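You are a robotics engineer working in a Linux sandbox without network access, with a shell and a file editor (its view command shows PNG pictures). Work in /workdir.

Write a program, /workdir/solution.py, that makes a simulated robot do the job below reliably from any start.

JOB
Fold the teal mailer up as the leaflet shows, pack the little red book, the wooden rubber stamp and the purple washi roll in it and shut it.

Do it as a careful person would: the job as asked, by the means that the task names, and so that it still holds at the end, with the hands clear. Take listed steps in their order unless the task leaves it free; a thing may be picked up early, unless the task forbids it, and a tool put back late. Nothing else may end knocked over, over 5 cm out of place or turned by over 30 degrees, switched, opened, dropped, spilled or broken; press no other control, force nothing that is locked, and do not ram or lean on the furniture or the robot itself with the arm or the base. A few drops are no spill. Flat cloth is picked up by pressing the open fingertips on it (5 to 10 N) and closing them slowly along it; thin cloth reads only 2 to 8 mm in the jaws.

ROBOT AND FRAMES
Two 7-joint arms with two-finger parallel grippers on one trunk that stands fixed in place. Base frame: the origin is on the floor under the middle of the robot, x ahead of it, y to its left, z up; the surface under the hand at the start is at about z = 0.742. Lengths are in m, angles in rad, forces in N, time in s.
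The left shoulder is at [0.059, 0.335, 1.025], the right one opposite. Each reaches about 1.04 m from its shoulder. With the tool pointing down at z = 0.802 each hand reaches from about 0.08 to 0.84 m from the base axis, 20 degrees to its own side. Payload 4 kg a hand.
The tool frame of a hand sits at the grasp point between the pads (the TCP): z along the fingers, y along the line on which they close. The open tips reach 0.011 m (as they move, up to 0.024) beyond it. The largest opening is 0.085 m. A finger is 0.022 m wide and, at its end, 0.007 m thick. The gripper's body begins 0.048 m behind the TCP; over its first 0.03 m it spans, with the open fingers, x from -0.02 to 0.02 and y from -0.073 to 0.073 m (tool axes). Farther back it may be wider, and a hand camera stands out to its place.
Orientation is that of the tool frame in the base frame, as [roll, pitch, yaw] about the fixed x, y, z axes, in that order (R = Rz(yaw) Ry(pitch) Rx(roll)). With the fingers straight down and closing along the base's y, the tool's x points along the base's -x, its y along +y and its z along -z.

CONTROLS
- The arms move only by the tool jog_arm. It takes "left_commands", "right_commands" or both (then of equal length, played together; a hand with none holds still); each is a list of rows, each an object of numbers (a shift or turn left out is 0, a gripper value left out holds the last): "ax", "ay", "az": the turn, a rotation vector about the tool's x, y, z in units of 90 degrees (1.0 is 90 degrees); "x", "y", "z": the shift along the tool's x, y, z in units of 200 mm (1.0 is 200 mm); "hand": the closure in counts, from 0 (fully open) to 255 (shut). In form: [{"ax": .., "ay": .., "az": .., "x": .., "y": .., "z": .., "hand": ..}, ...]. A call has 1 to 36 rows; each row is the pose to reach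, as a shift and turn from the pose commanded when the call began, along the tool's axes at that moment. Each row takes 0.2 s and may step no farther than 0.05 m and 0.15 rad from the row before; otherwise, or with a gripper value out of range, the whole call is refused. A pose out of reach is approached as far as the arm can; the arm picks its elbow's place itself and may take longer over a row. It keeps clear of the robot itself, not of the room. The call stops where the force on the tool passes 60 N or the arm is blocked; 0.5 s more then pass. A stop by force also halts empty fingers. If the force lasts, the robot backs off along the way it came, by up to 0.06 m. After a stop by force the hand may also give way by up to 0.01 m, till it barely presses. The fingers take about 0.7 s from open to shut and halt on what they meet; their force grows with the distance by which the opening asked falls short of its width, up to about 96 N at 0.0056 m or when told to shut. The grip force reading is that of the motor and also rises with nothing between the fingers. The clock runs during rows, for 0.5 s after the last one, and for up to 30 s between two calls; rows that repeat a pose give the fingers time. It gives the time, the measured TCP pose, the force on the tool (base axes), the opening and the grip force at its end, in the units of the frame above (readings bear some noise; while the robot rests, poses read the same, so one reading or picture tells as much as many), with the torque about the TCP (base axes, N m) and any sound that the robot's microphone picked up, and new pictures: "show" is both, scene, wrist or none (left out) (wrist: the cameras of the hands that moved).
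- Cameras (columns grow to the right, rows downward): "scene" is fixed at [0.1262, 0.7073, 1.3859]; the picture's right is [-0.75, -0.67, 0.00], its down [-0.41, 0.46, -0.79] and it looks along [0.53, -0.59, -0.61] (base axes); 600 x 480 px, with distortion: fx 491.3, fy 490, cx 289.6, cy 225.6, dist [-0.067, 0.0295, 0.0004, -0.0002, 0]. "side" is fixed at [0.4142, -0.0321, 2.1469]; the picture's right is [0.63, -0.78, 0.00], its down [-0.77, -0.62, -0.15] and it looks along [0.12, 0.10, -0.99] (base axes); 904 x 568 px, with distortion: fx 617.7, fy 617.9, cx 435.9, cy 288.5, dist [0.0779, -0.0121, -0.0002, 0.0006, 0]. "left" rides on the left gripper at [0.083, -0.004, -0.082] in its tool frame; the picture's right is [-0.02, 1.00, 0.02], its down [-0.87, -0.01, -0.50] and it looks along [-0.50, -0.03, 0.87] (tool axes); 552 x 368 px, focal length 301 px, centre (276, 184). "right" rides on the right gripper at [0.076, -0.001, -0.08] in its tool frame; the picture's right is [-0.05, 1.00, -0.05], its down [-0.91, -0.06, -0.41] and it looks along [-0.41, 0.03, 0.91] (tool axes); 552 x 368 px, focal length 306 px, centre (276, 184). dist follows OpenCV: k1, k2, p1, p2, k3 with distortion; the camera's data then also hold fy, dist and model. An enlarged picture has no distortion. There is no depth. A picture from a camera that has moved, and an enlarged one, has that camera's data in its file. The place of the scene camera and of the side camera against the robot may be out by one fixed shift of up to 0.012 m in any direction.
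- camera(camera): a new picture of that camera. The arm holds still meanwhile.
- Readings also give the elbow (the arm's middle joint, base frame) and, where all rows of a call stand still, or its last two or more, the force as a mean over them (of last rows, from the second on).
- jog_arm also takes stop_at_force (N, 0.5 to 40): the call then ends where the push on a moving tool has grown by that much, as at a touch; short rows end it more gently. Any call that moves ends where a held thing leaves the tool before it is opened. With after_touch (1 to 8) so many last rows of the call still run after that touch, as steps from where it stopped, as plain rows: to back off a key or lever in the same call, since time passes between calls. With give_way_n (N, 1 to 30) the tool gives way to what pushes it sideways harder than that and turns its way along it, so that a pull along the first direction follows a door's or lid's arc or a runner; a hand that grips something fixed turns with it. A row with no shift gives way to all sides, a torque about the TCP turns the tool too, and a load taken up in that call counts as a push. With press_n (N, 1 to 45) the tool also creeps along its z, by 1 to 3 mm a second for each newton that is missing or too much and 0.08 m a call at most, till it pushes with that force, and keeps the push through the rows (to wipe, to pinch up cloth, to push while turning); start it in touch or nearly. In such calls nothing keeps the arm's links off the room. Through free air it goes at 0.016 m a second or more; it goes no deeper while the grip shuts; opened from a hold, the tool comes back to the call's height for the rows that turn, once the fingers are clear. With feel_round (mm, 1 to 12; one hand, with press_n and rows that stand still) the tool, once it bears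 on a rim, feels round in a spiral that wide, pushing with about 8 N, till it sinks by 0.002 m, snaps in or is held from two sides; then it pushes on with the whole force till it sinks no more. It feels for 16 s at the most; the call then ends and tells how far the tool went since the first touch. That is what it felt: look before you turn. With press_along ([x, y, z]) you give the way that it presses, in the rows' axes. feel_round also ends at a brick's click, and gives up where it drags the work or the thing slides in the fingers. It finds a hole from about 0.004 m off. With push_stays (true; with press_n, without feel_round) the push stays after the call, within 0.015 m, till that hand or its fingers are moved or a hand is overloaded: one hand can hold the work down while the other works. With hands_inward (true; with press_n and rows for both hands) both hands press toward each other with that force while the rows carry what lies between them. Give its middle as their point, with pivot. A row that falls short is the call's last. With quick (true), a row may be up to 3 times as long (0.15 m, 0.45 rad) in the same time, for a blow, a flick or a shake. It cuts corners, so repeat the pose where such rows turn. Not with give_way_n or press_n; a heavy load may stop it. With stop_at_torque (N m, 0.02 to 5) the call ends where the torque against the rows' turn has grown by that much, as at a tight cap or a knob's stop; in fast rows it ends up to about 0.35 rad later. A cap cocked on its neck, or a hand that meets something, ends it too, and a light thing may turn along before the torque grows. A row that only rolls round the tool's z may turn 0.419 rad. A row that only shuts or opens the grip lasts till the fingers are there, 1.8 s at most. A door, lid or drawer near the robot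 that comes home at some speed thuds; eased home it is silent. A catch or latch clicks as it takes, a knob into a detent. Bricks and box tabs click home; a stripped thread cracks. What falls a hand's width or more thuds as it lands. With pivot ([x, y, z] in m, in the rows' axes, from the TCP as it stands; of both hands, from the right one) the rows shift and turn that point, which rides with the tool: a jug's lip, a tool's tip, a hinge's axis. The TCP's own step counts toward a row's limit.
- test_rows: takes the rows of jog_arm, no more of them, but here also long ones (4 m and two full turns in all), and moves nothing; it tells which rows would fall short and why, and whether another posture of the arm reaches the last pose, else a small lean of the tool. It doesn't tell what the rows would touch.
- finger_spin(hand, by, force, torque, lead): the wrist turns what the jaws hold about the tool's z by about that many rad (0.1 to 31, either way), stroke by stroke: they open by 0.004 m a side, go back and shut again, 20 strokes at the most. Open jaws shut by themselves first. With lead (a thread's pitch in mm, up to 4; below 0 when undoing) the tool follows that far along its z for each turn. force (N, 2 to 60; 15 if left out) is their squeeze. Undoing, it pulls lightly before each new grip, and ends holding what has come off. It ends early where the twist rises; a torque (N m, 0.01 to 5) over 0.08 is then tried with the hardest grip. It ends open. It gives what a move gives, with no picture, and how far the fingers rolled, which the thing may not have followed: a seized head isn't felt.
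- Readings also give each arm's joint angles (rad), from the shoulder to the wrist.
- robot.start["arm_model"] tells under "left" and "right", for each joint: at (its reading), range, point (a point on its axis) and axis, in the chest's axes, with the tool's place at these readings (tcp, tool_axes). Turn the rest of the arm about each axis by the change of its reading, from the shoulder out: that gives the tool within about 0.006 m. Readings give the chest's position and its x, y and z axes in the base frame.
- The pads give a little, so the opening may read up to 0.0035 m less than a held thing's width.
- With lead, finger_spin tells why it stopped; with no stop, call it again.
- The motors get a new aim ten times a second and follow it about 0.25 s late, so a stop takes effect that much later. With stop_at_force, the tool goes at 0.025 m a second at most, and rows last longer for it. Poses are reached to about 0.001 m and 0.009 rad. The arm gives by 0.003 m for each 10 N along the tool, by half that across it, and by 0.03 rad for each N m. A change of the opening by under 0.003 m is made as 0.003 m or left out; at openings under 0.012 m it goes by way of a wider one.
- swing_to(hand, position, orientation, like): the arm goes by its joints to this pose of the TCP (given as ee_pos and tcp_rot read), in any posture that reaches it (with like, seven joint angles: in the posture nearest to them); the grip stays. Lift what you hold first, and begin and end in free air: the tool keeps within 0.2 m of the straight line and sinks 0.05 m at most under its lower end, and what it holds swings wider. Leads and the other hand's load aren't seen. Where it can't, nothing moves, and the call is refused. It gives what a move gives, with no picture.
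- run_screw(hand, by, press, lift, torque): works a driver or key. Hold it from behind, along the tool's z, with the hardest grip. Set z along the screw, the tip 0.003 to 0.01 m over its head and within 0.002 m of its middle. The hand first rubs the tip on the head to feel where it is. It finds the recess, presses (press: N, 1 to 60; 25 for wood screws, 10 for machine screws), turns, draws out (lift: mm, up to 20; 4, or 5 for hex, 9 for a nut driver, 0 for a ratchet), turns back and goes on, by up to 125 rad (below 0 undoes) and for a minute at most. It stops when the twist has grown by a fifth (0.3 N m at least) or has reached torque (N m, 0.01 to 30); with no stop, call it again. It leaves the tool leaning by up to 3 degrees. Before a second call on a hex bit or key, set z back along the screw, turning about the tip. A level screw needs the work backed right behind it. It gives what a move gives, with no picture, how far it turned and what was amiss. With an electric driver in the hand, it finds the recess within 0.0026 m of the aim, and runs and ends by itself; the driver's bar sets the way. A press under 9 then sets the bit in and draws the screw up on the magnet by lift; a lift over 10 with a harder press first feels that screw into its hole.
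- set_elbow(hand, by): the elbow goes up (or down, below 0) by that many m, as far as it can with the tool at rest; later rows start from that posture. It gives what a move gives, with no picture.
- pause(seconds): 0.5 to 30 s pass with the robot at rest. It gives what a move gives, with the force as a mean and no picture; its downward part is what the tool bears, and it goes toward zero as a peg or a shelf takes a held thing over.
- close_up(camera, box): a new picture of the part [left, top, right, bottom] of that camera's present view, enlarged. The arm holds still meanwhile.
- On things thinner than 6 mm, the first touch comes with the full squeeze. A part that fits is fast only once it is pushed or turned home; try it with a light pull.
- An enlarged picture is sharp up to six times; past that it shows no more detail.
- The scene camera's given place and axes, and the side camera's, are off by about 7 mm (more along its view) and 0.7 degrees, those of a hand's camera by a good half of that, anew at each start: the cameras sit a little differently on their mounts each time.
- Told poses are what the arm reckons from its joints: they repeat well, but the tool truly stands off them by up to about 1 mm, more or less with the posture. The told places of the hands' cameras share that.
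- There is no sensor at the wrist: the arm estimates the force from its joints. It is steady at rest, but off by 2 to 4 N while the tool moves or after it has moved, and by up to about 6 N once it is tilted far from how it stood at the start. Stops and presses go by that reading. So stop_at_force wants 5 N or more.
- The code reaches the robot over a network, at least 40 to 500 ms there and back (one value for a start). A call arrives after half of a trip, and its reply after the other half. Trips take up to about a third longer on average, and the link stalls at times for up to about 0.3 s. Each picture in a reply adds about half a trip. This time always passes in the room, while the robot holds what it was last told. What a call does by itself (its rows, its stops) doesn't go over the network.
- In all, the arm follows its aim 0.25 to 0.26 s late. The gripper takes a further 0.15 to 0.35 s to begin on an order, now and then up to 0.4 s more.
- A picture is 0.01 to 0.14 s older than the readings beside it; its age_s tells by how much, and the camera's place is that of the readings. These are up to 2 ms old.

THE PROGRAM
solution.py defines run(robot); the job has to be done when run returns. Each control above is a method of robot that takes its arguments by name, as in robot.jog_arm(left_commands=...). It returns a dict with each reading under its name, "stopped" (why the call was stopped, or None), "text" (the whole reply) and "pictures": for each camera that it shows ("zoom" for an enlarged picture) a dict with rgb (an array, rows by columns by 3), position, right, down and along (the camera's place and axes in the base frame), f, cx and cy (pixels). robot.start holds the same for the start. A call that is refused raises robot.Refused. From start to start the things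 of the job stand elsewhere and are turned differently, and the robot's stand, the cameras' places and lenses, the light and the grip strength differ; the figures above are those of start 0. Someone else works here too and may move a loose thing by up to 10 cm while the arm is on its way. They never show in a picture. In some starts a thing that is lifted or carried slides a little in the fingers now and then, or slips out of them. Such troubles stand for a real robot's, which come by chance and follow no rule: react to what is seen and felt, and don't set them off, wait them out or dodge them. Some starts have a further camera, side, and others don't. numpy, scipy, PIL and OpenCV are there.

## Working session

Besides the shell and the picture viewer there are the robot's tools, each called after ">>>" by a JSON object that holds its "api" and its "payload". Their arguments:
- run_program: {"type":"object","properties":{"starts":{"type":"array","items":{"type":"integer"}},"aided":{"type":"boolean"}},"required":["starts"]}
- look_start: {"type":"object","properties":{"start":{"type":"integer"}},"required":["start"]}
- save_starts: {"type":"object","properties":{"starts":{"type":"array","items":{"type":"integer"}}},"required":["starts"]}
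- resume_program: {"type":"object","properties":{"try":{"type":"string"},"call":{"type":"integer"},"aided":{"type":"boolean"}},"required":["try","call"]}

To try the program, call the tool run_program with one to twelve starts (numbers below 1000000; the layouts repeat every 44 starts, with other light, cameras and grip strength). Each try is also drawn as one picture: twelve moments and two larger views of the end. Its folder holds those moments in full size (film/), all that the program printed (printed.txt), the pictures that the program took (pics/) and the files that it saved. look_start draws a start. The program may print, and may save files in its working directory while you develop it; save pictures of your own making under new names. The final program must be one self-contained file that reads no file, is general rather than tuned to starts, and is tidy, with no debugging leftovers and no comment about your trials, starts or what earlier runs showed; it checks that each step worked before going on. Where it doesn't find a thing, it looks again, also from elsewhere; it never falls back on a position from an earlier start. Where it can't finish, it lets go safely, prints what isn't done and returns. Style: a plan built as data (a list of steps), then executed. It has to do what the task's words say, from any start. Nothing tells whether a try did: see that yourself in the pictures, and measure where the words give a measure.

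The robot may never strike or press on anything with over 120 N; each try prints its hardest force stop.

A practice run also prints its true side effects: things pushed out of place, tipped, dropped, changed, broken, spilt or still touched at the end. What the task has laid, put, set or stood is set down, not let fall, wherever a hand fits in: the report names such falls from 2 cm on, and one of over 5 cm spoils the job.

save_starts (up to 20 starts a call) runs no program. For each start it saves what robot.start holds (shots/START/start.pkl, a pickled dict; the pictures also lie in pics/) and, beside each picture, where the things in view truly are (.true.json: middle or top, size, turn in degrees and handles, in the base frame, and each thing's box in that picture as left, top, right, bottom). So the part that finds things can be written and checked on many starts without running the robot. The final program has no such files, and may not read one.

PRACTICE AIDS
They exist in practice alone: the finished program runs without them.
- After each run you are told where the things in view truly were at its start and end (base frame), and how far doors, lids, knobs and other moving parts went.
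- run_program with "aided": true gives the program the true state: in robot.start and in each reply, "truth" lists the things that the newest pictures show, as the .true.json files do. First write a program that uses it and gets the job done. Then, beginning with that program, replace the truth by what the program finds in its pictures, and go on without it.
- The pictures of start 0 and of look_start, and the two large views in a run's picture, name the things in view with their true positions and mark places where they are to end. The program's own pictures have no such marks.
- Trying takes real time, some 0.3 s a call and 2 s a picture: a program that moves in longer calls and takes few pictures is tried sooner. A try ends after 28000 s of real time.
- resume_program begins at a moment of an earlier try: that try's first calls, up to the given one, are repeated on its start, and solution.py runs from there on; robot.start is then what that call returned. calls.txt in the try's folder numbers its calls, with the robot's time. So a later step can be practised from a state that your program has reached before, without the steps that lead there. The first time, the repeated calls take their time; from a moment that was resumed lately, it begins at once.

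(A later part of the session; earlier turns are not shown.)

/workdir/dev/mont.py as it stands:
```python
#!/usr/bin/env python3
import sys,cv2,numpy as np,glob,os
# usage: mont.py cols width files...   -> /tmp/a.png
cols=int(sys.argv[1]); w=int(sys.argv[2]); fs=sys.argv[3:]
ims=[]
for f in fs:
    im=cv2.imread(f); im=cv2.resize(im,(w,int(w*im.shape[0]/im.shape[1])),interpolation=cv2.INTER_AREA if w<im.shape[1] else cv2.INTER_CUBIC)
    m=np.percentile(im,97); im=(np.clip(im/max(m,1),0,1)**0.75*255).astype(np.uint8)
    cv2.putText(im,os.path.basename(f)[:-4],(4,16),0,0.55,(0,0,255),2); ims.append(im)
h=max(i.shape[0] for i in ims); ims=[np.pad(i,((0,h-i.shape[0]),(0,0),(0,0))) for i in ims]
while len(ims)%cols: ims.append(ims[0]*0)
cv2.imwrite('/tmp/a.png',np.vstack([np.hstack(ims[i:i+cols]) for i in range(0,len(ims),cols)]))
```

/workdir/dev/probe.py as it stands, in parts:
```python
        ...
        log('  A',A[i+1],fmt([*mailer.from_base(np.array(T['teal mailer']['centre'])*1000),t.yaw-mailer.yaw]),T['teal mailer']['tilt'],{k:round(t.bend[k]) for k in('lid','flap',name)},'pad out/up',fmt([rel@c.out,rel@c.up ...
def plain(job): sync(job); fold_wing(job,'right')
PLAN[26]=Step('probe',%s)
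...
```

```bash
cd /workdir && grep -v ' probe R' runs/063_start445/log.txt | cut -c1-200; python3 dev/probe.py runs/061_start445/state_26.pkl miss; grep -n '(-5, -5)' solution.py
```

```text
== 26 probe
320 606s sync
grip 2.7 17.2
321 609s go_freely R(131.2 -196.3 121.7) e(0.0 0.1 -0.2) F(-1 0 -1) w63.9
324   LOOK moved(2 -2 0) 0.79 zerr-0.4 front=90 back=89 lid=-6 lfe=90 lbe=90 lo=90 lt=90[87] li=90 rfe=90 rbe=90 ro=90 rt=90 ri=90 book(3 44 11 -1) stamp(-24 -27 12 90) roll(27 -30 11 -15)
  A -12.0 (1.0 -0.8 2.3 -0.2) 0 {'lid': -6, 'flap': 0, 'right wing': 0} pad out/up (42 -27) 2.7
  A 4.0 (0.0 -0.8 2.3 -0.2) 0 {'lid': -6, 'flap': 0, 'right wing': 2} pad out/up (47 -12) 2.7
  A 20.0 (-6.9 2.2 2.3 -2.8) 0 {'lid': -7, 'flap': 0, 'right wing': 11} pad out/up (48 -5) 3.6
  A 36.0 (-13.9 6.2 3.3 -5.7) 0 {'lid': -9, 'flap': 0, 'right wing': 15} pad out/up (45 -0) 4.5
  A 52.0 (-16.9 10.2 3.3 -7.4) 0 {'lid': -9, 'flap': 1, 'right wing': 26} pad out/up (42 10) 4.8
  A 68.0 (-15.9 12.2 2.3 -7.4) 0 {'lid': -9, 'flap': 1, 'right wing': 46} pad out/up (35 21) 4.8
  A 84.0 (-15.9 11.2 2.3 -6.7) 0 {'lid': -9, 'flap': 1, 'right wing': 71} pad out/up (20 30) 4.8
  A 100.0 (-14.9 9.2 2.3 -6.0) 0 {'lid': -9, 'flap': 1, 'right wing': 92} pad out/up (7 33) 4.5
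  A 110.0 (-12.9 7.2 3.3 -4.1) 0 {'lid': -9, 'flap': 2, 'right wing': 105} pad out/up (-1 36) 3.9
  A 120.0 (-9.9 3.2 3.3 -1.8) 0 {'lid': -9, 'flap': 2, 'right wing': 117} pad out/up (-11 36) 3.3
  A 130.0 (-6.9 1.2 2.3 -1.0) 0 {'lid': -8, 'flap': 2, 'right wing': 128} pad out/up (-18 32) 3.3
  A 140.0 (-3.0 -0.8 2.3 0.3) 0 {'lid': -8, 'flap': 2, 'right wing': 137} pad out/up (-23 28) 2.7
  A 150.0 (0.0 -1.8 2.3 0.7) 0 {'lid': -6, 'flap': 1, 'right wing': 152} pad out/up (-27 19) 2.7
  A 160.0 (0.0 -0.8 2.3 0.5) 0 {'lid': -6, 'flap': 1, 'right wing': 161} pad out/up (-30 14) 2.7
1443:    give = np.interp(hands.reading[job.holder + "_gripper_force"], (15, 40), (-5, -5))
```

>>> {"api": "resume_program", "payload": {"try": "060_start445", "call": 324, "aided": true}}

```text
start 445: the program ran to its end; ended at 751 s after 75 calls; force stops 0; side effects: none; picture: runs/064_start445/film.png
truly, at the start (base frame, m): teal mailer middle [0.394, 0.298, 0.747], turned -110.0 degrees; little red book middle [0.528, -0.17, 0.759], turned 85.0 degrees; teal mailer inside top [0.398, 0.297, 0.748], turned -110.0 degrees; wooden rubber stamp middle [0.442, -0.129, 0.76], turned 106.0 degrees; purple washi roll middle [0.344, -0.139, 0.759], turned 135.0 degrees; teal mailer back wall middle [0.484, 0.265, 0.747], turned to -0.0 degrees (shut 90.0, open 0.0); teal mailer left back ear middle [0.524, 0.38, 0.747], turned to 0.0 degrees (shut 90.0, open 0.0); teal mailer lid middle [0.572, 0.233, 0.747], turned to -0.0 degrees (shut 90.0, open 0.0); teal mailer left lid wing middle [0.611, 0.34, 0.747], turned to 0.0 degrees (shut 90.0, open 0.0); teal mailer left outer wall middle [0.44, 0.425, 0.747], turned to -0.0 degrees (shut 90.0, open 0.0);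 teal mailer right back ear middle [0.441, 0.152, 0.747], turned to 0.0 degrees (shut 90.0, open 0.0); teal mailer left wall top middle [0.454, 0.462, 0.747], turned to 0.0 degrees (shut 90.0, open 0.0); teal mailer right lid wing middle [0.532, 0.126, 0.747], turned to 0.0 degrees (shut 90.0, open 0.0); teal mailer tuck flap middle [0.657, 0.202, 0.747], turned to -0.0 degrees (shut 90.0, open 0.0); order board middle [0.445, -0.152, 0.752], turned -93.0 degrees; teal mailer left inner wall middle [0.467, 0.499, 0.747], turned to 0.0 degrees (shut 90.0, open 0.0)
truly, at the end (base frame, m): teal mailer middle [0.502, 0.192, 0.747], turned -90.0 degrees; little red book middle [0.504, 0.238, 0.756], turned -1.0 degrees; teal mailer inside top [0.506, 0.192, 0.748], turned -90.0 degrees; wooden rubber stamp middle [0.475, 0.166, 0.757], turned 91.0 degrees; purple washi roll middle [0.528, 0.163, 0.756], turned 166.0 degrees; teal mailer left wall top middle [0.501, 0.287, 0.82], turned to 87.3 degrees (shut 90.0, open 0.0); teal mailer right wall top middle [0.503, 0.097, 0.82], turned to 88.3 degrees (shut 90.0, open 0.0); teal mailer left lid wing middle [0.503, 0.278, 0.79], turned to 91.5 degrees (shut 90.0, open 0.0); teal mailer lid middle [0.502, 0.192, 0.818], turned to 91.5 degrees (shut 90.0, open 0.0); teal mailer left inner wall middle [0.501, 0.283, 0.784], turned to 92.1 degrees (shut 90.0, open 0.0); teal mailer left outer wall middle [0.501, 0.29, 0.784], turned to 89.6 degrees (shut 90.0, open 0.0); teal mailer right outer wall middle [0.503, 0.093, 0.784], turned to 89.6 degrees (shut 90.0, open 0.0); teal mailer right lid wing middle [0.504, 0.108, 0.791], turned to 95.7 degrees (shut 90.0, open 0.0); teal mailer front wall middle [0.442, 0.191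, 0.783], turned to 89.4 degrees (shut 90.0, open 0.0); teal mailer tuck flap middle [0.446, 0.191, 0.782], turned to 88.1 degrees (shut 90.0, open 0.0); teal mailer right front ear middle [0.47, 0.097, 0.782], turned to 89.5 degrees (shut 90.0, open 0.0)
truly, parts that move: teal mailer back wall turns from 90 (shut) to 0 (open) degrees: -0 at the start, -0 to 91 on the way, 90.8 at the end; teal mailer left back ear turns from 90 (shut) to 0 (open) degrees: 0 at the start, 0 to 89.5 on the way, 89.5 at the end; teal mailer lid turns from 90 (shut) to 0 (open) degrees: -0 at the start, -7.9 to 91.5 on the way, 91.5 at the end; teal mailer left lid wing turns from 90 (shut) to 0 (open) degrees: 0 at the start, 0 to 157.8 on the way, 91.5 at the end; teal mailer left outer wall turns from 90 (shut) to 0 (open) degrees: -0 at the start, -0 to 89.6 on the way, 89.6 at the end; teal mailer right back ear turns from 90 (shut) to 0 (open) degrees: 0 at the start, 0 to 89.5 on the way, 89.5 at the end; teal mailer left wall top turns from 90 (shut) to 0 (open) degrees: 0 at the start, 0 to 87.4 on the way, 87.3 at the end; teal mailer right lid wing turns from 90 (shut) to 0 (open) degrees: 0 at the start, 0 to 163.4 on the way, 95.7 at the end
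```

```bash
cd /workdir && cut -c1-190 runs/064_start445/log.txt | head -48; dev/final
```

```text
== 26 probe
320 606s sync
grip 2.7 17.2
321 609s go_freely R(131.1 -196.4 121.8) e(-0.1 -0.0 -0.1) F(-1 1 -2) w63.9
324   LOOK moved(2 -2 0) 0.78 zerr-0.5 front=90 back=89 lid=-6 lfe=90 lbe=90 lo=90 lt=90[87] li=90 rfe=90 rbe=90 ro=90 rt=90 ri=90 book(3 44 11 -1) stamp(-24 -27 12 90) roll(27 -30 11 -15)
325 618s fold_wing R(60.1 -59.0 131.0) e(0.5 -0.8 0.1) F(-5 -1 -4) w16.5 T(0.7 -0.4 -0.6)
326 623s fold_wing R(60.1 -59.0 131.1) e(0.5 -0.8 0.2) F(-4 -1 -4) w16.5 T(0.7 -0.4 -0.6)
327 626s fold_wing R(36.4 -178.4 133.6) e(0.3 -0.0 -0.1) F(-1 0 -3) w64.5
330   LOOK moved(-4 1 -0) 0.92 rw=94
== 27 change hands
331 630s go_freely R(82.3 -108.4 248.8) e(0.3 -0.5 -0.9) F(-1 -1 -3) w61.5
334   LOOK moved(-0 0 -0) 0.87
335 637s hold_flap R(80.7 -60.1 234.2) e(0.4 -0.2 0.0) F(-4 -1 -2) w3.3 g17 T(0.6 -0.3 -0.6)
336 641s leave_flap L(80.1 60.2 235.5) e(0.1 0.0 -0.1) F(1 0 2) w30.0
337 642s leave_flap L(84.1 155.1 285.7) e(-0.8 -0.2 -0.4) F(1 -1 2) w30.0
340   LOOK moved(2 -0 -0) 0.88 ERR(-0.3 1.4 -0.2)
== 28 fold the left wing in
341 646s go_freely L(130.7 196.3 122.5) e(0.3 -0.3 -0.1) F(0 0 1) w64.8
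344   LOOK moved(1 -0 -0) 0.68 ERR(-0.2 1.2 -0.1)
345 656s fold_wing L(59.1 58.2 130.4) e(-0.3 -0.1 -0.4) F(-1 0 1) w16.5
346 660s fold_wing L(59.3 58.3 130.5) e(-0.2 0.0 -0.3) F(-1 1 1) w16.5
347 664s fold_wing L(36.1 178.1 133.5) e(0.4 -0.3 -0.2) F(0 -1 0) w64.8
350   LOOK moved(-0 -1 -0) 0.84 lw=92
== 29 fold the tuck flap in
351 671s go_freely L(92.8 79.8 30.1) e(0.7 -0.2 0.1) F(1 1 2) w0.0
354   LOOK moved(1 -1 0) 0.75
355 674s back_the_box L(72.8 79.6 30.1) e(0.8 -0.4 0.1) F(1 0 1) w0.0
356 680s fold_flap R(-18.6 -60.1 172.5) e(0.5 -0.2 0.5) F(-3 -1 1) w2.7 g17
357 682s stop_backing L(91.9 180.6 139.5) e(-0.1 0.2 -0.4) F(1 -0 1) w0.0
360   LOOK moved(3 -0 1) 0.83 lid=17 flap=97[86] stamp(-27 -27 12 89)
== 30 change hands
361 689s go_freely L(15.1 -20.2 178.9) e(0.3 -0.3 -0.2) F(0 0 0) w50.7
362 690s take_ridge L(14.9 -20.4 168.7) e(0.1 -0.4 4.4) F(0 -1 8) w51.9 g3
363 694s leave_flap R(-23.8 -59.2 175.4) e(1.0 0.2 -0.1) F(-1 -1 -1) w18.3
364 696s leave_flap R(-74.7 -154.0 159.2) e(-0.7 0.1 0.1) F(-1 -1 -1) w18.3
367   LOOK moved(7 -4 0) 0.87 ERR(-0.4 -2.3 0.1) lid=22 flap=84 roll(24 -30 11 -15)
368 702s go_freely R(92.8 -29.7 50.0) e(0.8 0.3 -0.1) F(-0 1 -3) w0.0
371   LOOK moved(-0 3 0) 0.93
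372 705s back_the_box R(72.8 -29.9 50.0) e(0.7 -0.0 -0.1) F(1 -0 -2) w0.0
== 31 tuck the flap in
373 709s lower_ridge L(-9.1 -20.0 123.5) e(-1.1 -0.3 1.9) F(1 0 2) w48.3 g3 J(0.5 0.6 0.3 1.6 -0.2 1.0 -1.8)
   ! stopped in row 18 (left hand): the held thing left the tool
374 710s lower_ridge L(-8.6 -20.2 122.1) e(-0.8 -0.4 0.5) F(-2 -0 4) w48.3 g3 R(73.6 -30.5 50.4) e(1.4 -0.6 0.4) F(3 -0 -3) w0.0
377   LOOK moved(3 -0 0) 0.92 lid=45 flap=114
378 717s lower_ridge L(-23.7 -20.2 93.6) e(-1.5 -0.4 0.1) F(-2 3 4) w47.7 g7
381   LOOK moved(2 -1 -0) 0.88 lid=66
382 723s tuck_flap_in L(-32.9 -20.9 79.9) e(0.7 -0.7 0.9) F(-1 1 3) w63.6
383 725s stop_backing R(86.9 -185.1 160.3) e(-0.0 -0.6 0.2) F(-0 -0 -2) w0.0
unused def run
1749 lines 140 max width 0 over 140
```

```bash
cd /workdir && cat > solution.py <<'E'
def run(robot):
    print(robot.start["text"][:1500])
    robot.camera(camera="right"); robot.camera(camera="left")
    robot.close_up(camera="scene", box=[150,100,450,340])
    robot.close_up(camera="side", box=[230,150,550,350])
E
```

```text
(no output)
```

>>> {"api": "resume_program", "payload": {"try": "060_start445", "call": 325, "aided": true}}

```text
start 445: the program ran to its end; ended at 615 s after 4 calls; force stops 0; side effects: mailer flap is still touched; mailer right dust is still touched; picture: runs/065_start445/film.png
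truly, at the start (base frame, m): teal mailer middle [0.394, 0.298, 0.747], turned -110.0 degrees; little red book middle [0.528, -0.17, 0.759], turned 85.0 degrees; teal mailer inside top [0.398, 0.297, 0.748], turned -110.0 degrees; wooden rubber stamp middle [0.442, -0.129, 0.76], turned 106.0 degrees; purple washi roll middle [0.344, -0.139, 0.759], turned 135.0 degrees; teal mailer back wall middle [0.484, 0.265, 0.747], turned to -0.0 degrees (shut 90.0, open 0.0); teal mailer left back ear middle [0.524, 0.38, 0.747], turned to 0.0 degrees (shut 90.0, open 0.0); teal mailer lid middle [0.572, 0.233, 0.747], turned to -0.0 degrees (shut 90.0, open 0.0); teal mailer left lid wing middle [0.611, 0.34, 0.747], turned to 0.0 degrees (shut 90.0, open 0.0); teal mailer left outer wall middle [0.44, 0.425, 0.747], turned to -0.0 degrees (shut 90.0, open 0.0); teal mailer right back ear middle [0.441, 0.152, 0.747], turned to 0.0 degrees (shut 90.0, open 0.0); teal mailer left wall top middle [0.454, 0.462, 0.747], turned to 0.0 degrees (shut 90.0, open 0.0); teal mailer right lid wing middle [0.532, 0.126, 0.747], turned to 0.0 degrees (shut 90.0, open 0.0); teal mailer tuck flap middle [0.657, 0.202, 0.747], turned to -0.0 degrees (shut 90.0, open 0.0); order board middle [0.445, -0.152, 0.752], turned -93.0 degrees; teal mailer left inner wall middle [0.467, 0.499, 0.747], turned to 0.0 degrees (shut 90.0, open 0.0)
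truly, at the end (base frame, m): teal mailer middle [0.463, 0.22, 0.748], turned -103.0 degrees; little red book middle [0.477, 0.263, 0.758], turned -14.0 degrees; teal mailer inside top [0.467, 0.219, 0.75], turned -103.0 degrees; wooden rubber stamp middle [0.429, 0.206, 0.758], turned 74.0 degrees; purple washi roll middle [0.477, 0.187, 0.757], turned 148.0 degrees; teal mailer right lid wing middle [0.502, 0.092, 0.877], turned to 9.3 degrees (shut 90.0, open 0.0); teal mailer tuck flap middle [0.548, 0.198, 0.966], turned to 0.8 degrees (shut 90.0, open 0.0); teal mailer lid middle [0.532, 0.202, 0.878], turned to -10.5 degrees (shut 90.0, open 0.0); teal mailer left lid wing middle [0.557, 0.314, 0.879], turned to -0.0 degrees (shut 90.0, open 0.0); teal mailer right wall top middle [0.442, 0.126, 0.82], turned to 88.3 degrees (shut 90.0, open 0.0); teal mailer back wall middle [0.521, 0.206, 0.785], turned to 89.6 degrees (shut 90.0, open 0.0); teal mailer right outer wall middle [0.441, 0.123, 0.784], turned to 89.6 degrees (shut 90.0, open 0.0); teal mailer right front ear middle [0.41, 0.134, 0.782], turned to 89.5 degrees (shut 90.0, open 0.0); teal mailer left wall top middle [0.485, 0.312, 0.822], turned to 87.4 degrees (shut 90.0, open 0.0); teal mailer left back ear middle [0.517, 0.304, 0.784], turned to 89.5 degrees (shut 90.0, open 0.0); teal mailer front wall middle [0.405, 0.233, 0.784], turned to 89.4 degrees (shut 90.0, open 0.0)
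truly, parts that move: teal mailer back wall turns from 90 (shut) to 0 (open) degrees: -0 at the start, -0 to 90 on the way, 89.6 at the end; teal mailer left back ear turns from 90 (shut) to 0 (open) degrees: 0 at the start, 0 to 89.5 on the way, 89.5 at the end; teal mailer lid turns from 90 (shut) to 0 (open) degrees: -0 at the start, -10.5 to -0 on the way, -10.5 at the end; teal mailer left lid wing turns from 90 (shut) to 0 (open) degrees: 0 at the start, 0 to 0 on the way, -0 at the end; teal mailer left outer wall turns from 90 (shut) to 0 (open) degrees: -0 at the start, -0 to 89.6 on the way, 89.6 at the end; teal mailer right back ear turns from 90 (shut) to 0 (open) degrees: 0 at the start, 0 to 0 on the way, 0 at the end; teal mailer left wall top turns from 90 (shut) to 0 (open) degrees: 0 at the start, 0 to 87.4 on the way, 87.4 at the end; teal mailer right lid wing turns from 90 (shut) to 0 (open) degrees: 0 at the start, 0 to 9.3 on the way, 9.3 at the end
clock: 613.3
left_ee_pos: [0.5672, 0.2802, 0.9879]
left_tcp_rot: [-2.81, 1.242, 1.878]
left_wrist_force: [-0.6, 1.5, 2.3]
left_mean force: [-0.61, 1.68, 2.1]
left_wrist_torque: [0.05, 0.18, -0.44]
left_gripper_width: 0.0063
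left_gripper_force: 20.9
left_joint angles: [-0.456, 0.911, -0.026, 1.354, -1.007, 1.703, -0.878]
left_elbow: [0.3559, 0.4808, 1.2832]
right_ee_pos: [0.5549, 0.1186, 0.8897]
right_tcp_rot: [2.941, 0.951, -1.726]
right_wrist_force: [0.6, -1.3, -2.1]
right_mean force: [0.67, -1.84, -2.24]
right_wrist_torque: [0.74, -0.12, -0.33]
right_gripper_width: 0.0153
right_gripper_force: 0.1
right_joint angles: [0.237, 0.916, -0.216, 1.445, -1.115, 0.862, -1.169]
right_elbow: [0.3851, -0.257, 1.282]
right joints allow a turn about the tool's z of: [1.92, -5.76]
chest position: [0.0002, 0.0001, 1.0249]
chest axes: [[1.0, 0.0, 0.0], [0.0, 1.0, 0.0], [0.0, 0.0, 1.0]]
```

```bash
cd /workdir && dev/final; cat runs/065_start445/printed.txt | head -30; python3 dev/mont.py 2 640 $(ls runs/065_start445/pics/*.png | tail -4)
```

```text
unused def run
1749 lines 140 max width 0 over 140
clock: 613.3
left_ee_pos: [0.5672, 0.2802, 0.9879]
left_tcp_rot: [-2.81, 1.242, 1.878]
left_wrist_force: [-0.6, 1.5, 2.3]
left_mean force: [-0.61, 1.68, 2.1]
left_wrist_torque: [0.05, 0.18, -0.44]
left_gripper_width: 0.0063
left_gripper_force: 20.9
left_joint angles: [-0.456, 0.911, -0.026, 1.354, -1.007, 1.703, -0.878]
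left_elbow: [0.3559, 0.4808, 1.2832]
right_ee_pos: [0.5549, 0.1186, 0.8897]
right_tcp_rot: [2.941, 0.951, -1.726]
right_wrist_force: [0.6, -1.3, -2.1]
right_mean force: [0.67, -1.84, -2.24]
right_wrist_torque: [0.74, -0.12, -0.33]
right_gripper_width: 0.0153
right_gripper_force: 0.1
right_joint angles: [0.237, 0.916, -0.216, 1.445, -1.115, 0.862, -1.169]
right_elbow: [0.3851, -0.257, 1.282]
right joints allow a turn about the tool's z of: [1.92, -5.76]
chest position: [0.0002, 0.0001, 1.0249]
chest axes: [[1.0, 0.0, 0.0], [0.0, 1.0, 0.0], [0.0, 0.0, 1.0]]
```

View /tmp/a.png

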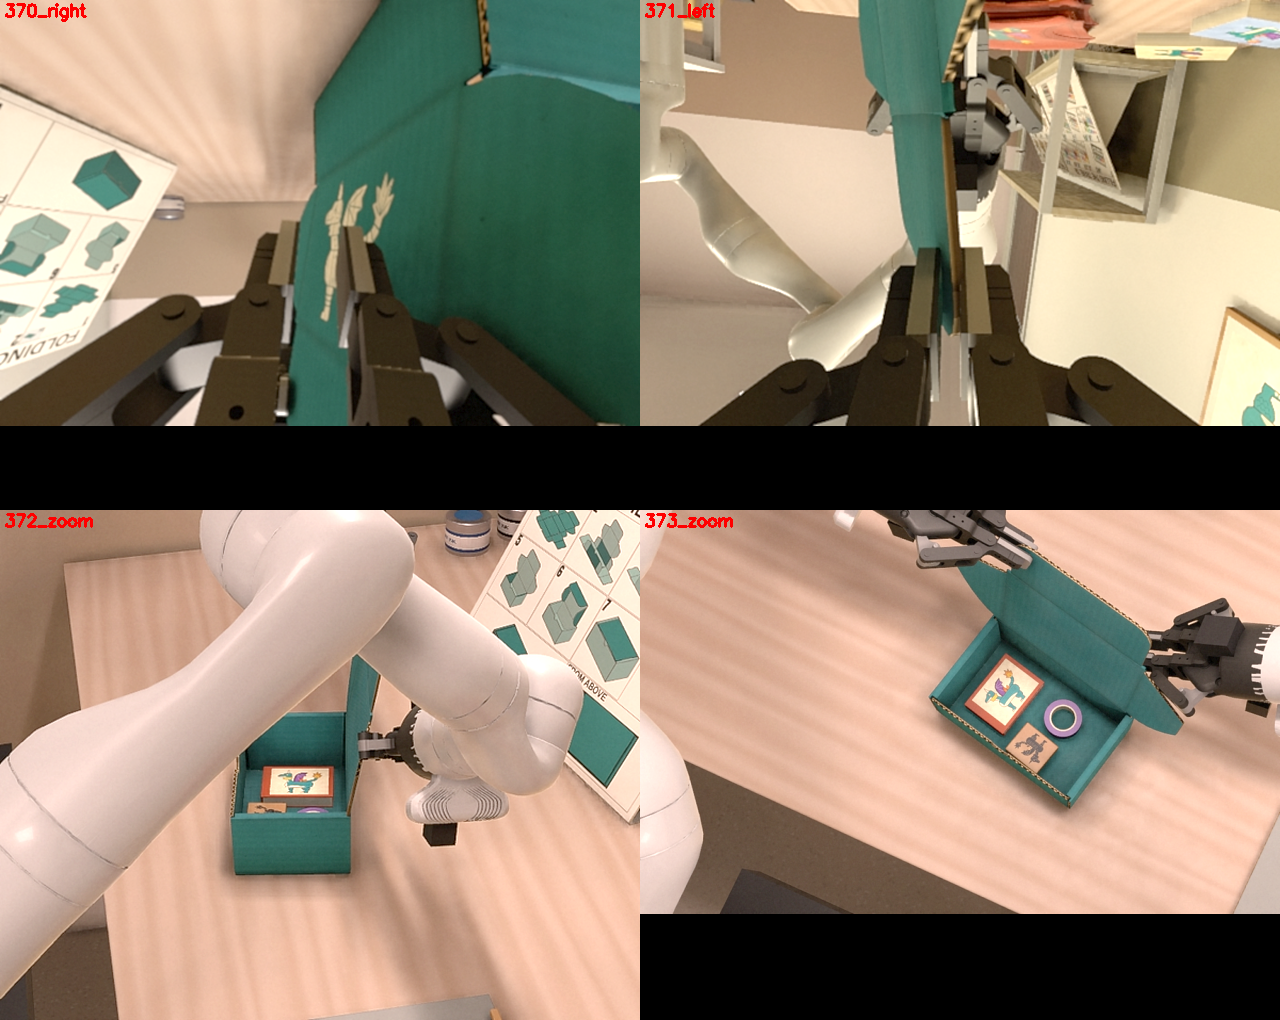

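```bash
cd /workdir && sed -i "s/^def plain(job): sync(job); fold_wing(job,'right')/def plain(job): sync(job); job.mailer.bend['right wing']=93; log('STANDS',job.stands('right wing',84,120)); fold_wing(job,'right')/; s/(15, 40), (-5, -5))/(15, 40), (22, 8))/" dev/probe.py && python3 dev/probe.py runs/061_start445/state_26.pkl miss && grep -n '(22, 8)\|STANDS' solution.py | cut -c1-150
```

```text
1443:    give = np.interp(hands.reading[job.holder + "_gripper_force"], (15, 40), (22, 8))
1893:def plain(job): sync(job); job.mailer.bend['right wing']=93; log('STANDS',job.stands('right wing',84,120)); fold_wing(job,'right')
```

>>> {"api": "resume_program", "payload": {"try": "060_start445", "call": 327, "aided": true}}

```text
start 445: the program ran to its end; ended at 763 s after 78 calls; force stops 0; side effects: none; picture: runs/066_start445/film.png
truly, at the start (base frame, m): teal mailer middle [0.394, 0.298, 0.747], turned -110.0 degrees; little red book middle [0.528, -0.17, 0.759], turned 85.0 degrees; teal mailer inside top [0.398, 0.297, 0.748], turned -110.0 degrees; wooden rubber stamp middle [0.442, -0.129, 0.76], turned 106.0 degrees; purple washi roll middle [0.344, -0.139, 0.759], turned 135.0 degrees; teal mailer back wall middle [0.484, 0.265, 0.747], turned to -0.0 degrees (shut 90.0, open 0.0); teal mailer left back ear middle [0.524, 0.38, 0.747], turned to 0.0 degrees (shut 90.0, open 0.0); teal mailer lid middle [0.572, 0.233, 0.747], turned to -0.0 degrees (shut 90.0, open 0.0); teal mailer left lid wing middle [0.611, 0.34, 0.747], turned to 0.0 degrees (shut 90.0, open 0.0); teal mailer left outer wall middle [0.44, 0.425, 0.747], turned to -0.0 degrees (shut 90.0, open 0.0); teal mailer right back ear middle [0.441, 0.152, 0.747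], turned to 0.0 degrees (shut 90.0, open 0.0); teal mailer left wall top middle [0.454, 0.462, 0.747], turned to 0.0 degrees (shut 90.0, open 0.0); teal mailer right lid wing middle [0.532, 0.126, 0.747], turned to 0.0 degrees (shut 90.0, open 0.0); teal mailer tuck flap middle [0.657, 0.202, 0.747], turned to -0.0 degrees (shut 90.0, open 0.0); order board middle [0.445, -0.152, 0.752], turned -93.0 degrees; teal mailer left inner wall middle [0.467, 0.499, 0.747], turned to 0.0 degrees (shut 90.0, open 0.0)
truly, at the end (base frame, m): teal mailer middle [0.492, 0.192, 0.747], turned -89.0 degrees; little red book middle [0.496, 0.228, 0.756], turned 8.0 degrees; teal mailer inside top [0.496, 0.192, 0.748], turned -89.0 degrees; wooden rubber stamp middle [0.464, 0.163, 0.757], turned 101.0 degrees; purple washi roll middle [0.511, 0.162, 0.756], turned 162.0 degrees; teal mailer left wall top middle [0.49, 0.287, 0.82], turned to 87.3 degrees (shut 90.0, open 0.0); teal mailer right wall top middle [0.494, 0.096, 0.82], turned to 88.3 degrees (shut 90.0, open 0.0); teal mailer left lid wing middle [0.491, 0.278, 0.791], turned to 92.4 degrees (shut 90.0, open 0.0); teal mailer lid middle [0.492, 0.192, 0.819], turned to 90.6 degrees (shut 90.0, open 0.0); teal mailer left inner wall middle [0.49, 0.283, 0.784], turned to 92.1 degrees (shut 90.0, open 0.0); teal mailer left outer wall middle [0.49, 0.29, 0.784], turned to 89.6 degrees (shut 90.0, open 0.0); teal mailer right outer wall middle [0.494, 0.093, 0.784], turned to 89.6 degrees (shut 90.0, open 0.0); teal mailer right lid wing middle [0.495, 0.106, 0.791], turned to 92.3 degrees (shut 90.0, open 0.0); teal mailer tuck flap middle [0.435, 0.191, 0.784], turned to 89.1 degrees (shut 90.0, open 0.0); teal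 mailer front wall middle [0.432, 0.19, 0.783], turned to 89.4 degrees (shut 90.0, open 0.0); teal mailer right front ear middle [0.461, 0.096, 0.782], turned to 89.5 degrees (shut 90.0, open 0.0)
truly, parts that move: teal mailer back wall turns from 90 (shut) to 0 (open) degrees: -0 at the start, -0 to 91.1 on the way, 90.8 at the end; teal mailer left back ear turns from 90 (shut) to 0 (open) degrees: 0 at the start, 0 to 89.5 on the way, 89.5 at the end; teal mailer lid turns from 90 (shut) to 0 (open) degrees: -0 at the start, -10.5 to 91.5 on the way, 90.6 at the end; teal mailer left lid wing turns from 90 (shut) to 0 (open) degrees: 0 at the start, 0 to 157.9 on the way, 92.4 at the end; teal mailer left outer wall turns from 90 (shut) to 0 (open) degrees: -0 at the start, -0 to 89.6 on the way, 89.6 at the end; teal mailer right back ear turns from 90 (shut) to 0 (open) degrees: 0 at the start, 0 to 0 on the way, 0 at the end; teal mailer left wall top turns from 90 (shut) to 0 (open) degrees: 0 at the start, 0 to 87.4 on the way, 87.3 at the end; teal mailer right lid wing turns from 90 (shut) to 0 (open) degrees: 0 at the start, 0 to 157.9 on the way, 92.3 at the end
```

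```bash
cd /workdir && cut -c1-190 runs/066_start445/log.txt | head -28; SIDE=1 dev/b2
```

```text
== 26 probe
320 622s sync
grip 3.3 17.2
323   LOOK moved(-8 -1 -1) 0.91 zerr-0.4 front=90 back=88 lid=-8 lfe=90 lbe=90 lo=90 lt=90[87] li=90 rfe=90 rbe=90 ro=90 rt=90 ri=90 rw=7 book(7 34 11 7) stamp(-26 -30 12 -80) roll(20 -33 12
STANDS False
324 626s go_freely R(133.6 -196.9 119.0) e(0.3 -0.4 -0.5) F(-1 -1 -3) w64.5
327   LOOK moved(-1 -1 0) 0.73
328 635s fold_wing R(63.5 -58.8 130.4) e(-0.1 -0.6 -0.3) F(-2 -1 -0) w16.8
329 640s fold_wing R(63.6 -58.9 130.4) e(-0.0 -0.7 -0.3) F(-2 -1 -0) w16.8
330 643s fold_wing R(40.4 -178.6 134.7) e(0.2 -0.2 -0.0) F(-3 -1 -3) w64.8 T(0.8 -0.2 -0.5)
333   LOOK moved(2 -0 0) 0.90 rw=92
== 27 change hands
334 647s go_freely R(85.2 -108.3 249.2) e(0.2 -0.4 -0.1) F(-1 -1 -2) w61.5
337   LOOK moved(0 0 0) 0.84 ERR(-0.7 1.3 -0.0)
338 654s hold_flap R(82.5 -60.8 233.6) e(-0.3 -0.9 -0.3) F(-1 0 -2) w3.3 g17 T(0.9 -0.3 -0.4)
339 657s leave_flap L(82.9 61.9 235.3) e(0.1 -0.2 -0.2) F(-0 -1 2) w30.0
340 659s leave_flap L(86.7 157.0 285.5) e(-0.4 -0.5 -0.1) F(1 -1 1) w30.0
343   LOOK moved(2 -1 0) 0.85 ERR(-1.0 1.6 0.0)
== 28 fold the left wing in
344 663s go_freely L(131.4 197.0 122.3) e(0.2 0.4 0.7) F(1 -1 1) w64.5
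347   LOOK moved(1 -0 0) 0.65 ERR(-0.4 1.3 0.1)
348 672s fold_wing L(60.4 57.8 130.5) e(-0.3 -0.5 -0.2) F(1 2 2) w15.9
349 676s fold_wing L(60.5 57.9 130.5) e(-0.2 -0.4 -0.2) F(1 2 2) w15.9
350 680s fold_wing L(36.9 178.1 134.5) e(-0.2 -0.3 0.7) F(2 -0 1) w64.5
353   LOOK moved(0 -0 -0) 0.83 lw=93
== 29 fold the tuck flap in
354 685s go_freely L(92.8 80.0 29.8) e(0.6 -0.1 -0.1) F(0 1 1) w0.0
357   LOOK moved(1 -1 0) 0.73
```

```bash
cd /workdir && dev/final && cp solution.py dev/final_067.py && grep -n 'DEV_\|truth\|pickle\|open(' solution.py
```

```text
unused def run
1749 lines 140 max width 0 over 140
```

>>> {"api": "run_program", "payload": {"starts": [455,456,457,459,460,462,464,466,467,468,471,489]}}

```text
start 455: the program ran to its end; ended at 711 s after 390 calls; force stops 0; side effects: none; picture: runs/067_start455/film.png
truly, at the start (base frame, m): teal mailer middle [0.433, 0.219, 0.745], turned -113.0 degrees; little red book middle [0.491, -0.195, 0.757], turned -137.0 degrees; teal mailer inside top [0.436, 0.217, 0.746], turned -113.0 degrees; wooden rubber stamp middle [0.404, -0.219, 0.758], turned 100.0 degrees; purple washi roll middle [0.323, -0.184, 0.757], turned -97.0 degrees; teal mailer back wall middle [0.521, 0.181, 0.745], turned to -0.0 degrees (shut 90.0, open 0.0); teal mailer left back ear middle [0.567, 0.293, 0.745], turned to 0.0 degrees (shut 90.0, open 0.0); teal mailer lid middle [0.607, 0.144, 0.745], turned to -0.0 degrees (shut 90.0, open 0.0); teal mailer left outer wall middle [0.486, 0.343, 0.745], turned to -0.0 degrees (shut 90.0, open 0.0); teal mailer right back ear middle [0.471, 0.07, 0.745], turned to 0.0 degrees (shut 90.0, open 0.0); teal mailer left lid wing middle [0.652, 0.249, 0.745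], turned to 0.0 degrees (shut 90.0, open 0.0); order board middle [0.409, -0.196, 0.751], turned -89.0 degrees; teal mailer front wall middle [0.345, 0.257, 0.745], turned to 0.0 degrees (shut 90.0, open 0.0); teal mailer right outer wall middle [0.379, 0.095, 0.745], turned to -0.0 degrees (shut 90.0, open 0.0); teal mailer left wall top middle [0.502, 0.38, 0.745], turned to 0.0 degrees (shut 90.0, open 0.0); teal mailer right lid wing middle [0.561, 0.039, 0.745], turned to 0.0 degrees (shut 90.0, open 0.0)
truly, at the end (base frame, m): teal mailer middle [0.504, 0.194, 0.745], turned -91.0 degrees; little red book middle [0.507, 0.236, 0.754], turned -2.0 degrees; teal mailer inside top [0.508, 0.194, 0.746], turned -91.0 degrees; wooden rubber stamp middle [0.478, 0.166, 0.755], turned -91.0 degrees; purple washi roll middle [0.534, 0.164, 0.754], turned -67.0 degrees; teal mailer left wall top middle [0.506, 0.29, 0.818], turned to 87.5 degrees (shut 90.0, open 0.0); teal mailer right wall top middle [0.503, 0.099, 0.818], turned to 86.6 degrees (shut 90.0, open 0.0); teal mailer left lid wing middle [0.507, 0.28, 0.788], turned to 92.4 degrees (shut 90.0, open 0.0); teal mailer lid middle [0.505, 0.194, 0.816], turned to 91.5 degrees (shut 90.0, open 0.0); teal mailer right back ear middle [0.535, 0.099, 0.78], turned to 89.5 degrees (shut 90.0, open 0.0); teal mailer left front ear middle [0.473, 0.29, 0.78], turned to 89.5 degrees (shut 90.0, open 0.0); teal mailer left inner wall middle [0.506, 0.286, 0.782], turned to 91.9 degrees (shut 90.0, open 0.0); teal mailer left outer wall middle [0.506, 0.293, 0.782], turned to 89.6 degrees (shut 90.0, open 0.0); teal mailer right outer wall middle [0.503, 0.096, 0.782], turned to 89.6 degrees (shut 90.0, open 0.0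); teal mailer right lid wing middle [0.505, 0.109, 0.788], turned to 93.8 degrees (shut 90.0, open 0.0); teal mailer right inner wall middle [0.503, 0.103, 0.782], turned to 92.8 degrees (shut 90.0, open 0.0)
truly, parts that move: teal mailer back wall turns from 90 (shut) to 0 (open) degrees: -0 at the start, -0 to 162.3 on the way, 90.8 at the end; teal mailer left back ear turns from 90 (shut) to 0 (open) degrees: 0 at the start, -77.3 to 164.8 on the way, 89.5 at the end; teal mailer lid turns from 90 (shut) to 0 (open) degrees: -0 at the start, -24.9 to 91.5 on the way, 91.5 at the end; teal mailer left outer wall turns from 90 (shut) to 0 (open) degrees: -0 at the start, -0 to 90.4 on the way, 89.6 at the end; teal mailer right back ear turns from 90 (shut) to 0 (open) degrees: 0 at the start, -77.3 to 162.9 on the way, 89.5 at the end; teal mailer left lid wing turns from 90 (shut) to 0 (open) degrees: 0 at the start, 0 to 157.8 on the way, 92.4 at the end; teal mailer front wall turns from 90 (shut) to 0 (open) degrees: 0 at the start, 0 to 161.6 on the way, 89.4 at the end; teal mailer right outer wall turns from 90 (shut) to 0 (open) degrees: -0 at the start, -0 to 90.4 on the way, 89.6 at the end
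The mailer is folded, packed and shut.

start 456: the program ran to its end; ended at 740 s after 406 calls; force stops 0; side effects: none; picture: runs/067_start456/film.png
truly, at the start (base frame, m): teal mailer middle [0.496, 0.224, 0.745], turned -95.0 degrees; little red book middle [0.649, -0.167, 0.757], turned -172.0 degrees; teal mailer inside top [0.5, 0.224, 0.746], turned -95.0 degrees; wooden rubber stamp middle [0.567, -0.193, 0.758], turned 50.0 degrees; purple washi roll middle [0.487, -0.179, 0.758], turned -75.0 degrees; teal mailer back wall middle [0.592, 0.216, 0.745], turned to -0.0 degrees (shut 90.0, open 0.0); teal mailer front wall middle [0.402, 0.233, 0.745], turned to 0.0 degrees (shut 90.0, open 0.0); teal mailer right outer wall middle [0.484, 0.09, 0.745], turned to -0.0 degrees (shut 90.0, open 0.0); teal mailer right back ear middle [0.579, 0.095, 0.745], turned to 0.0 degrees (shut 90.0, open 0.0); teal mailer left outer wall middle [0.509, 0.359, 0.745], turned to -0.0 degrees (shut 90.0, open 0.0); teal mailer right front ear middle [0.392, 0.112, 0.745], turned to -0.0 degrees (shut 90.0, open 0.0); teal mailer left back ear middle [0.601, 0.337, 0.745], turned to 0.0 degrees (shut 90.0, open 0.0); teal mailer right wall top middle [0.481, 0.05, 0.745], turned to 0.0 degrees (shut 90.0, open 0.0); teal mailer left front ear middle [0.414, 0.354, 0.745], turned to -0.0 degrees (shut 90.0, open 0.0); teal mailer lid middle [0.685, 0.207, 0.745], turned to -0.0 degrees (shut 90.0, open 0.0); teal mailer left wall top middle [0.512, 0.399, 0.745], turned to 0.0 degrees (shut 90.0, open 0.0)
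truly, at the end (base frame, m): teal mailer middle [0.496, 0.205, 0.745], turned -91.0 degrees; little red book middle [0.502, 0.248, 0.755], turned -1.0 degrees; teal mailer inside top [0.5, 0.205, 0.746], turned -91.0 degrees; wooden rubber stamp middle [0.473, 0.178, 0.755], turned 89.0 degrees; purple washi roll middle [0.523, 0.174, 0.755], turned -46.0 degrees; teal mailer left wall top middle [0.498, 0.3, 0.818], turned to 90.9 degrees (shut 90.0, open 0.0); teal mailer right wall top middle [0.494, 0.11, 0.818], turned to 90.9 degrees (shut 90.0, open 0.0); teal mailer left lid wing middle [0.499, 0.29, 0.788], turned to 93.2 degrees (shut 90.0, open 0.0); teal mailer lid middle [0.497, 0.205, 0.816], turned to 91.5 degrees (shut 90.0, open 0.0); teal mailer left front ear middle [0.465, 0.301, 0.78], turned to 89.5 degrees (shut 90.0, open 0.0); teal mailer right back ear middle [0.526, 0.109, 0.78], turned to 89.5 degrees (shut 90.0, open 0.0); teal mailer left inner wall middle [0.498, 0.296, 0.782], turned to 88.6 degrees (shut 90.0, open 0.0); teal mailer left outer wall middle [0.498, 0.303, 0.782], turned to 89.6 degrees (shut 90.0, open 0.0); teal mailer right outer wall middle [0.494, 0.106, 0.782], turned to 89.6 degrees (shut 90.0, open 0.0); teal mailer right lid wing middle [0.496, 0.119, 0.788], turned to 93.2 degrees (shut 90.0, open 0.0); teal mailer left back ear middle [0.53, 0.299, 0.78], turned to 89.5 degrees (shut 90.0, open 0.0)
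truly, parts that move: teal mailer back wall turns from 90 (shut) to 0 (open) degrees: -0 at the start, -0 to 162.9 on the way, 90.8 at the end; teal mailer front wall turns from 90 (shut) to 0 (open) degrees: 0 at the start, 0 to 161.4 on the way, 89.5 at the end; teal mailer right outer wall turns from 90 (shut) to 0 (open) degrees: -0 at the start, -0 to 90.4 on the way, 89.6 at the end; teal mailer right back ear turns from 90 (shut) to 0 (open) degrees: 0 at the start, -78.8 to 163.4 on the way, 89.5 at the end; teal mailer left outer wall turns from 90 (shut) to 0 (open) degrees: -0 at the start, -0 to 90.4 on the way, 89.6 at the end; teal mailer right front ear turns from 90 (shut) to 0 (open) degrees: -0 at the start, -78.5 to 172 on the way, 89.5 at the end; teal mailer left back ear turns from 90 (shut) to 0 (open) degrees: 0 at the start, -78.8 to 164.4 on the way, 89.5 at the end; teal mailer right wall top turns from 90 (shut) to 0 (open) degrees: 0 at the start, -0.4 to 99.2 on the way, 90.9 at the end
The mailer is folded, packed and shut.

start 457: the program ran to its end; ended at 670 s after 386 calls; force stops 0; side effects: none; picture: runs/067_start457/film.png
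truly, at the start (base frame, m): teal mailer middle [0.342, 0.246, 0.737], turned -99.0 degrees; little red book middle [0.489, -0.152, 0.749], turned -51.0 degrees; teal mailer inside top [0.346, 0.246, 0.738], turned -99.0 degrees; wooden rubber stamp middle [0.403, -0.179, 0.75], turned 101.0 degrees; purple washi roll middle [0.338, -0.152, 0.75], turned 165.0 degrees; teal mailer back wall middle [0.437, 0.232, 0.737], turned to -0.0 degrees (shut 90.0, open 0.0); order board middle [0.407, -0.154, 0.742], turned -88.0 degrees; teal mailer lid middle [0.529, 0.218, 0.737], turned to -0.0 degrees (shut 90.0, open 0.0); teal mailer left back ear middle [0.453, 0.353, 0.737], turned to 0.0 degrees (shut 90.0, open 0.0); teal mailer left lid wing middle [0.546, 0.331, 0.737], turned to 0.0 degrees (shut 90.0, open 0.0); teal mailer tuck flap middle [0.618, 0.205, 0.737], turned to -0.0 degrees (shut 90.0, open 0.0); teal mailer right lid wing middle [0.512, 0.105, 0.737], turned to 0.0 degrees (shut 90.0, open 0.0); teal mailer right back ear middle [0.417, 0.112, 0.737], turned to 0.0 degrees (shut 90.0, open 0.0); teal mailer left outer wall middle [0.362, 0.38, 0.737], turned to -0.0 degrees (shut 90.0, open 0.0); teal mailer left wall top middle [0.368, 0.419, 0.737], turned to 0.0 degrees (shut 90.0, open 0.0); teal mailer right inner wall middle [0.31, 0.035, 0.737], turned to 0.0 degrees (shut 90.0, open 0.0)
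truly, at the end (base frame, m): teal mailer middle [0.499, 0.199, 0.737], turned -90.0 degrees; little red book middle [0.504, 0.25, 0.746], turned -2.0 degrees; teal mailer inside top [0.503, 0.199, 0.738], turned -90.0 degrees; wooden rubber stamp middle [0.472, 0.172, 0.747], turned 90.0 degrees; purple washi roll middle [0.526, 0.17, 0.747], turned -165.0 degrees; teal mailer left wall top middle [0.499, 0.295, 0.81], turned to 89.7 degrees (shut 90.0, open 0.0); teal mailer right wall top middle [0.499, 0.104, 0.81], turned to 87.6 degrees (shut 90.0, open 0.0); teal mailer left lid wing middle [0.501, 0.285, 0.78], turned to 92.1 degrees (shut 90.0, open 0.0); teal mailer right back ear middle [0.531, 0.104, 0.771], turned to 89.5 degrees (shut 90.0, open 0.0); teal mailer lid middle [0.5, 0.199, 0.807], turned to 91.5 degrees (shut 90.0, open 0.0); teal mailer left front ear middle [0.466, 0.295, 0.772], turned to 89.5 degrees (shut 90.0, open 0.0); teal mailer left inner wall middle [0.499, 0.291, 0.774], turned to 89.7 degrees (shut 90.0, open 0.0); teal mailer left outer wall middle [0.499, 0.298, 0.773], turned to 89.6 degrees (shut 90.0, open 0.0); teal mailer right outer wall middle [0.499, 0.101, 0.773], turned to 89.6 degrees (shut 90.0, open 0.0); teal mailer right lid wing middle [0.501, 0.114, 0.78], turned to 92.5 degrees (shut 90.0, open 0.0); teal mailer right inner wall middle [0.499, 0.108, 0.774], turned to 91.8 degrees (shut 90.0, open 0.0)
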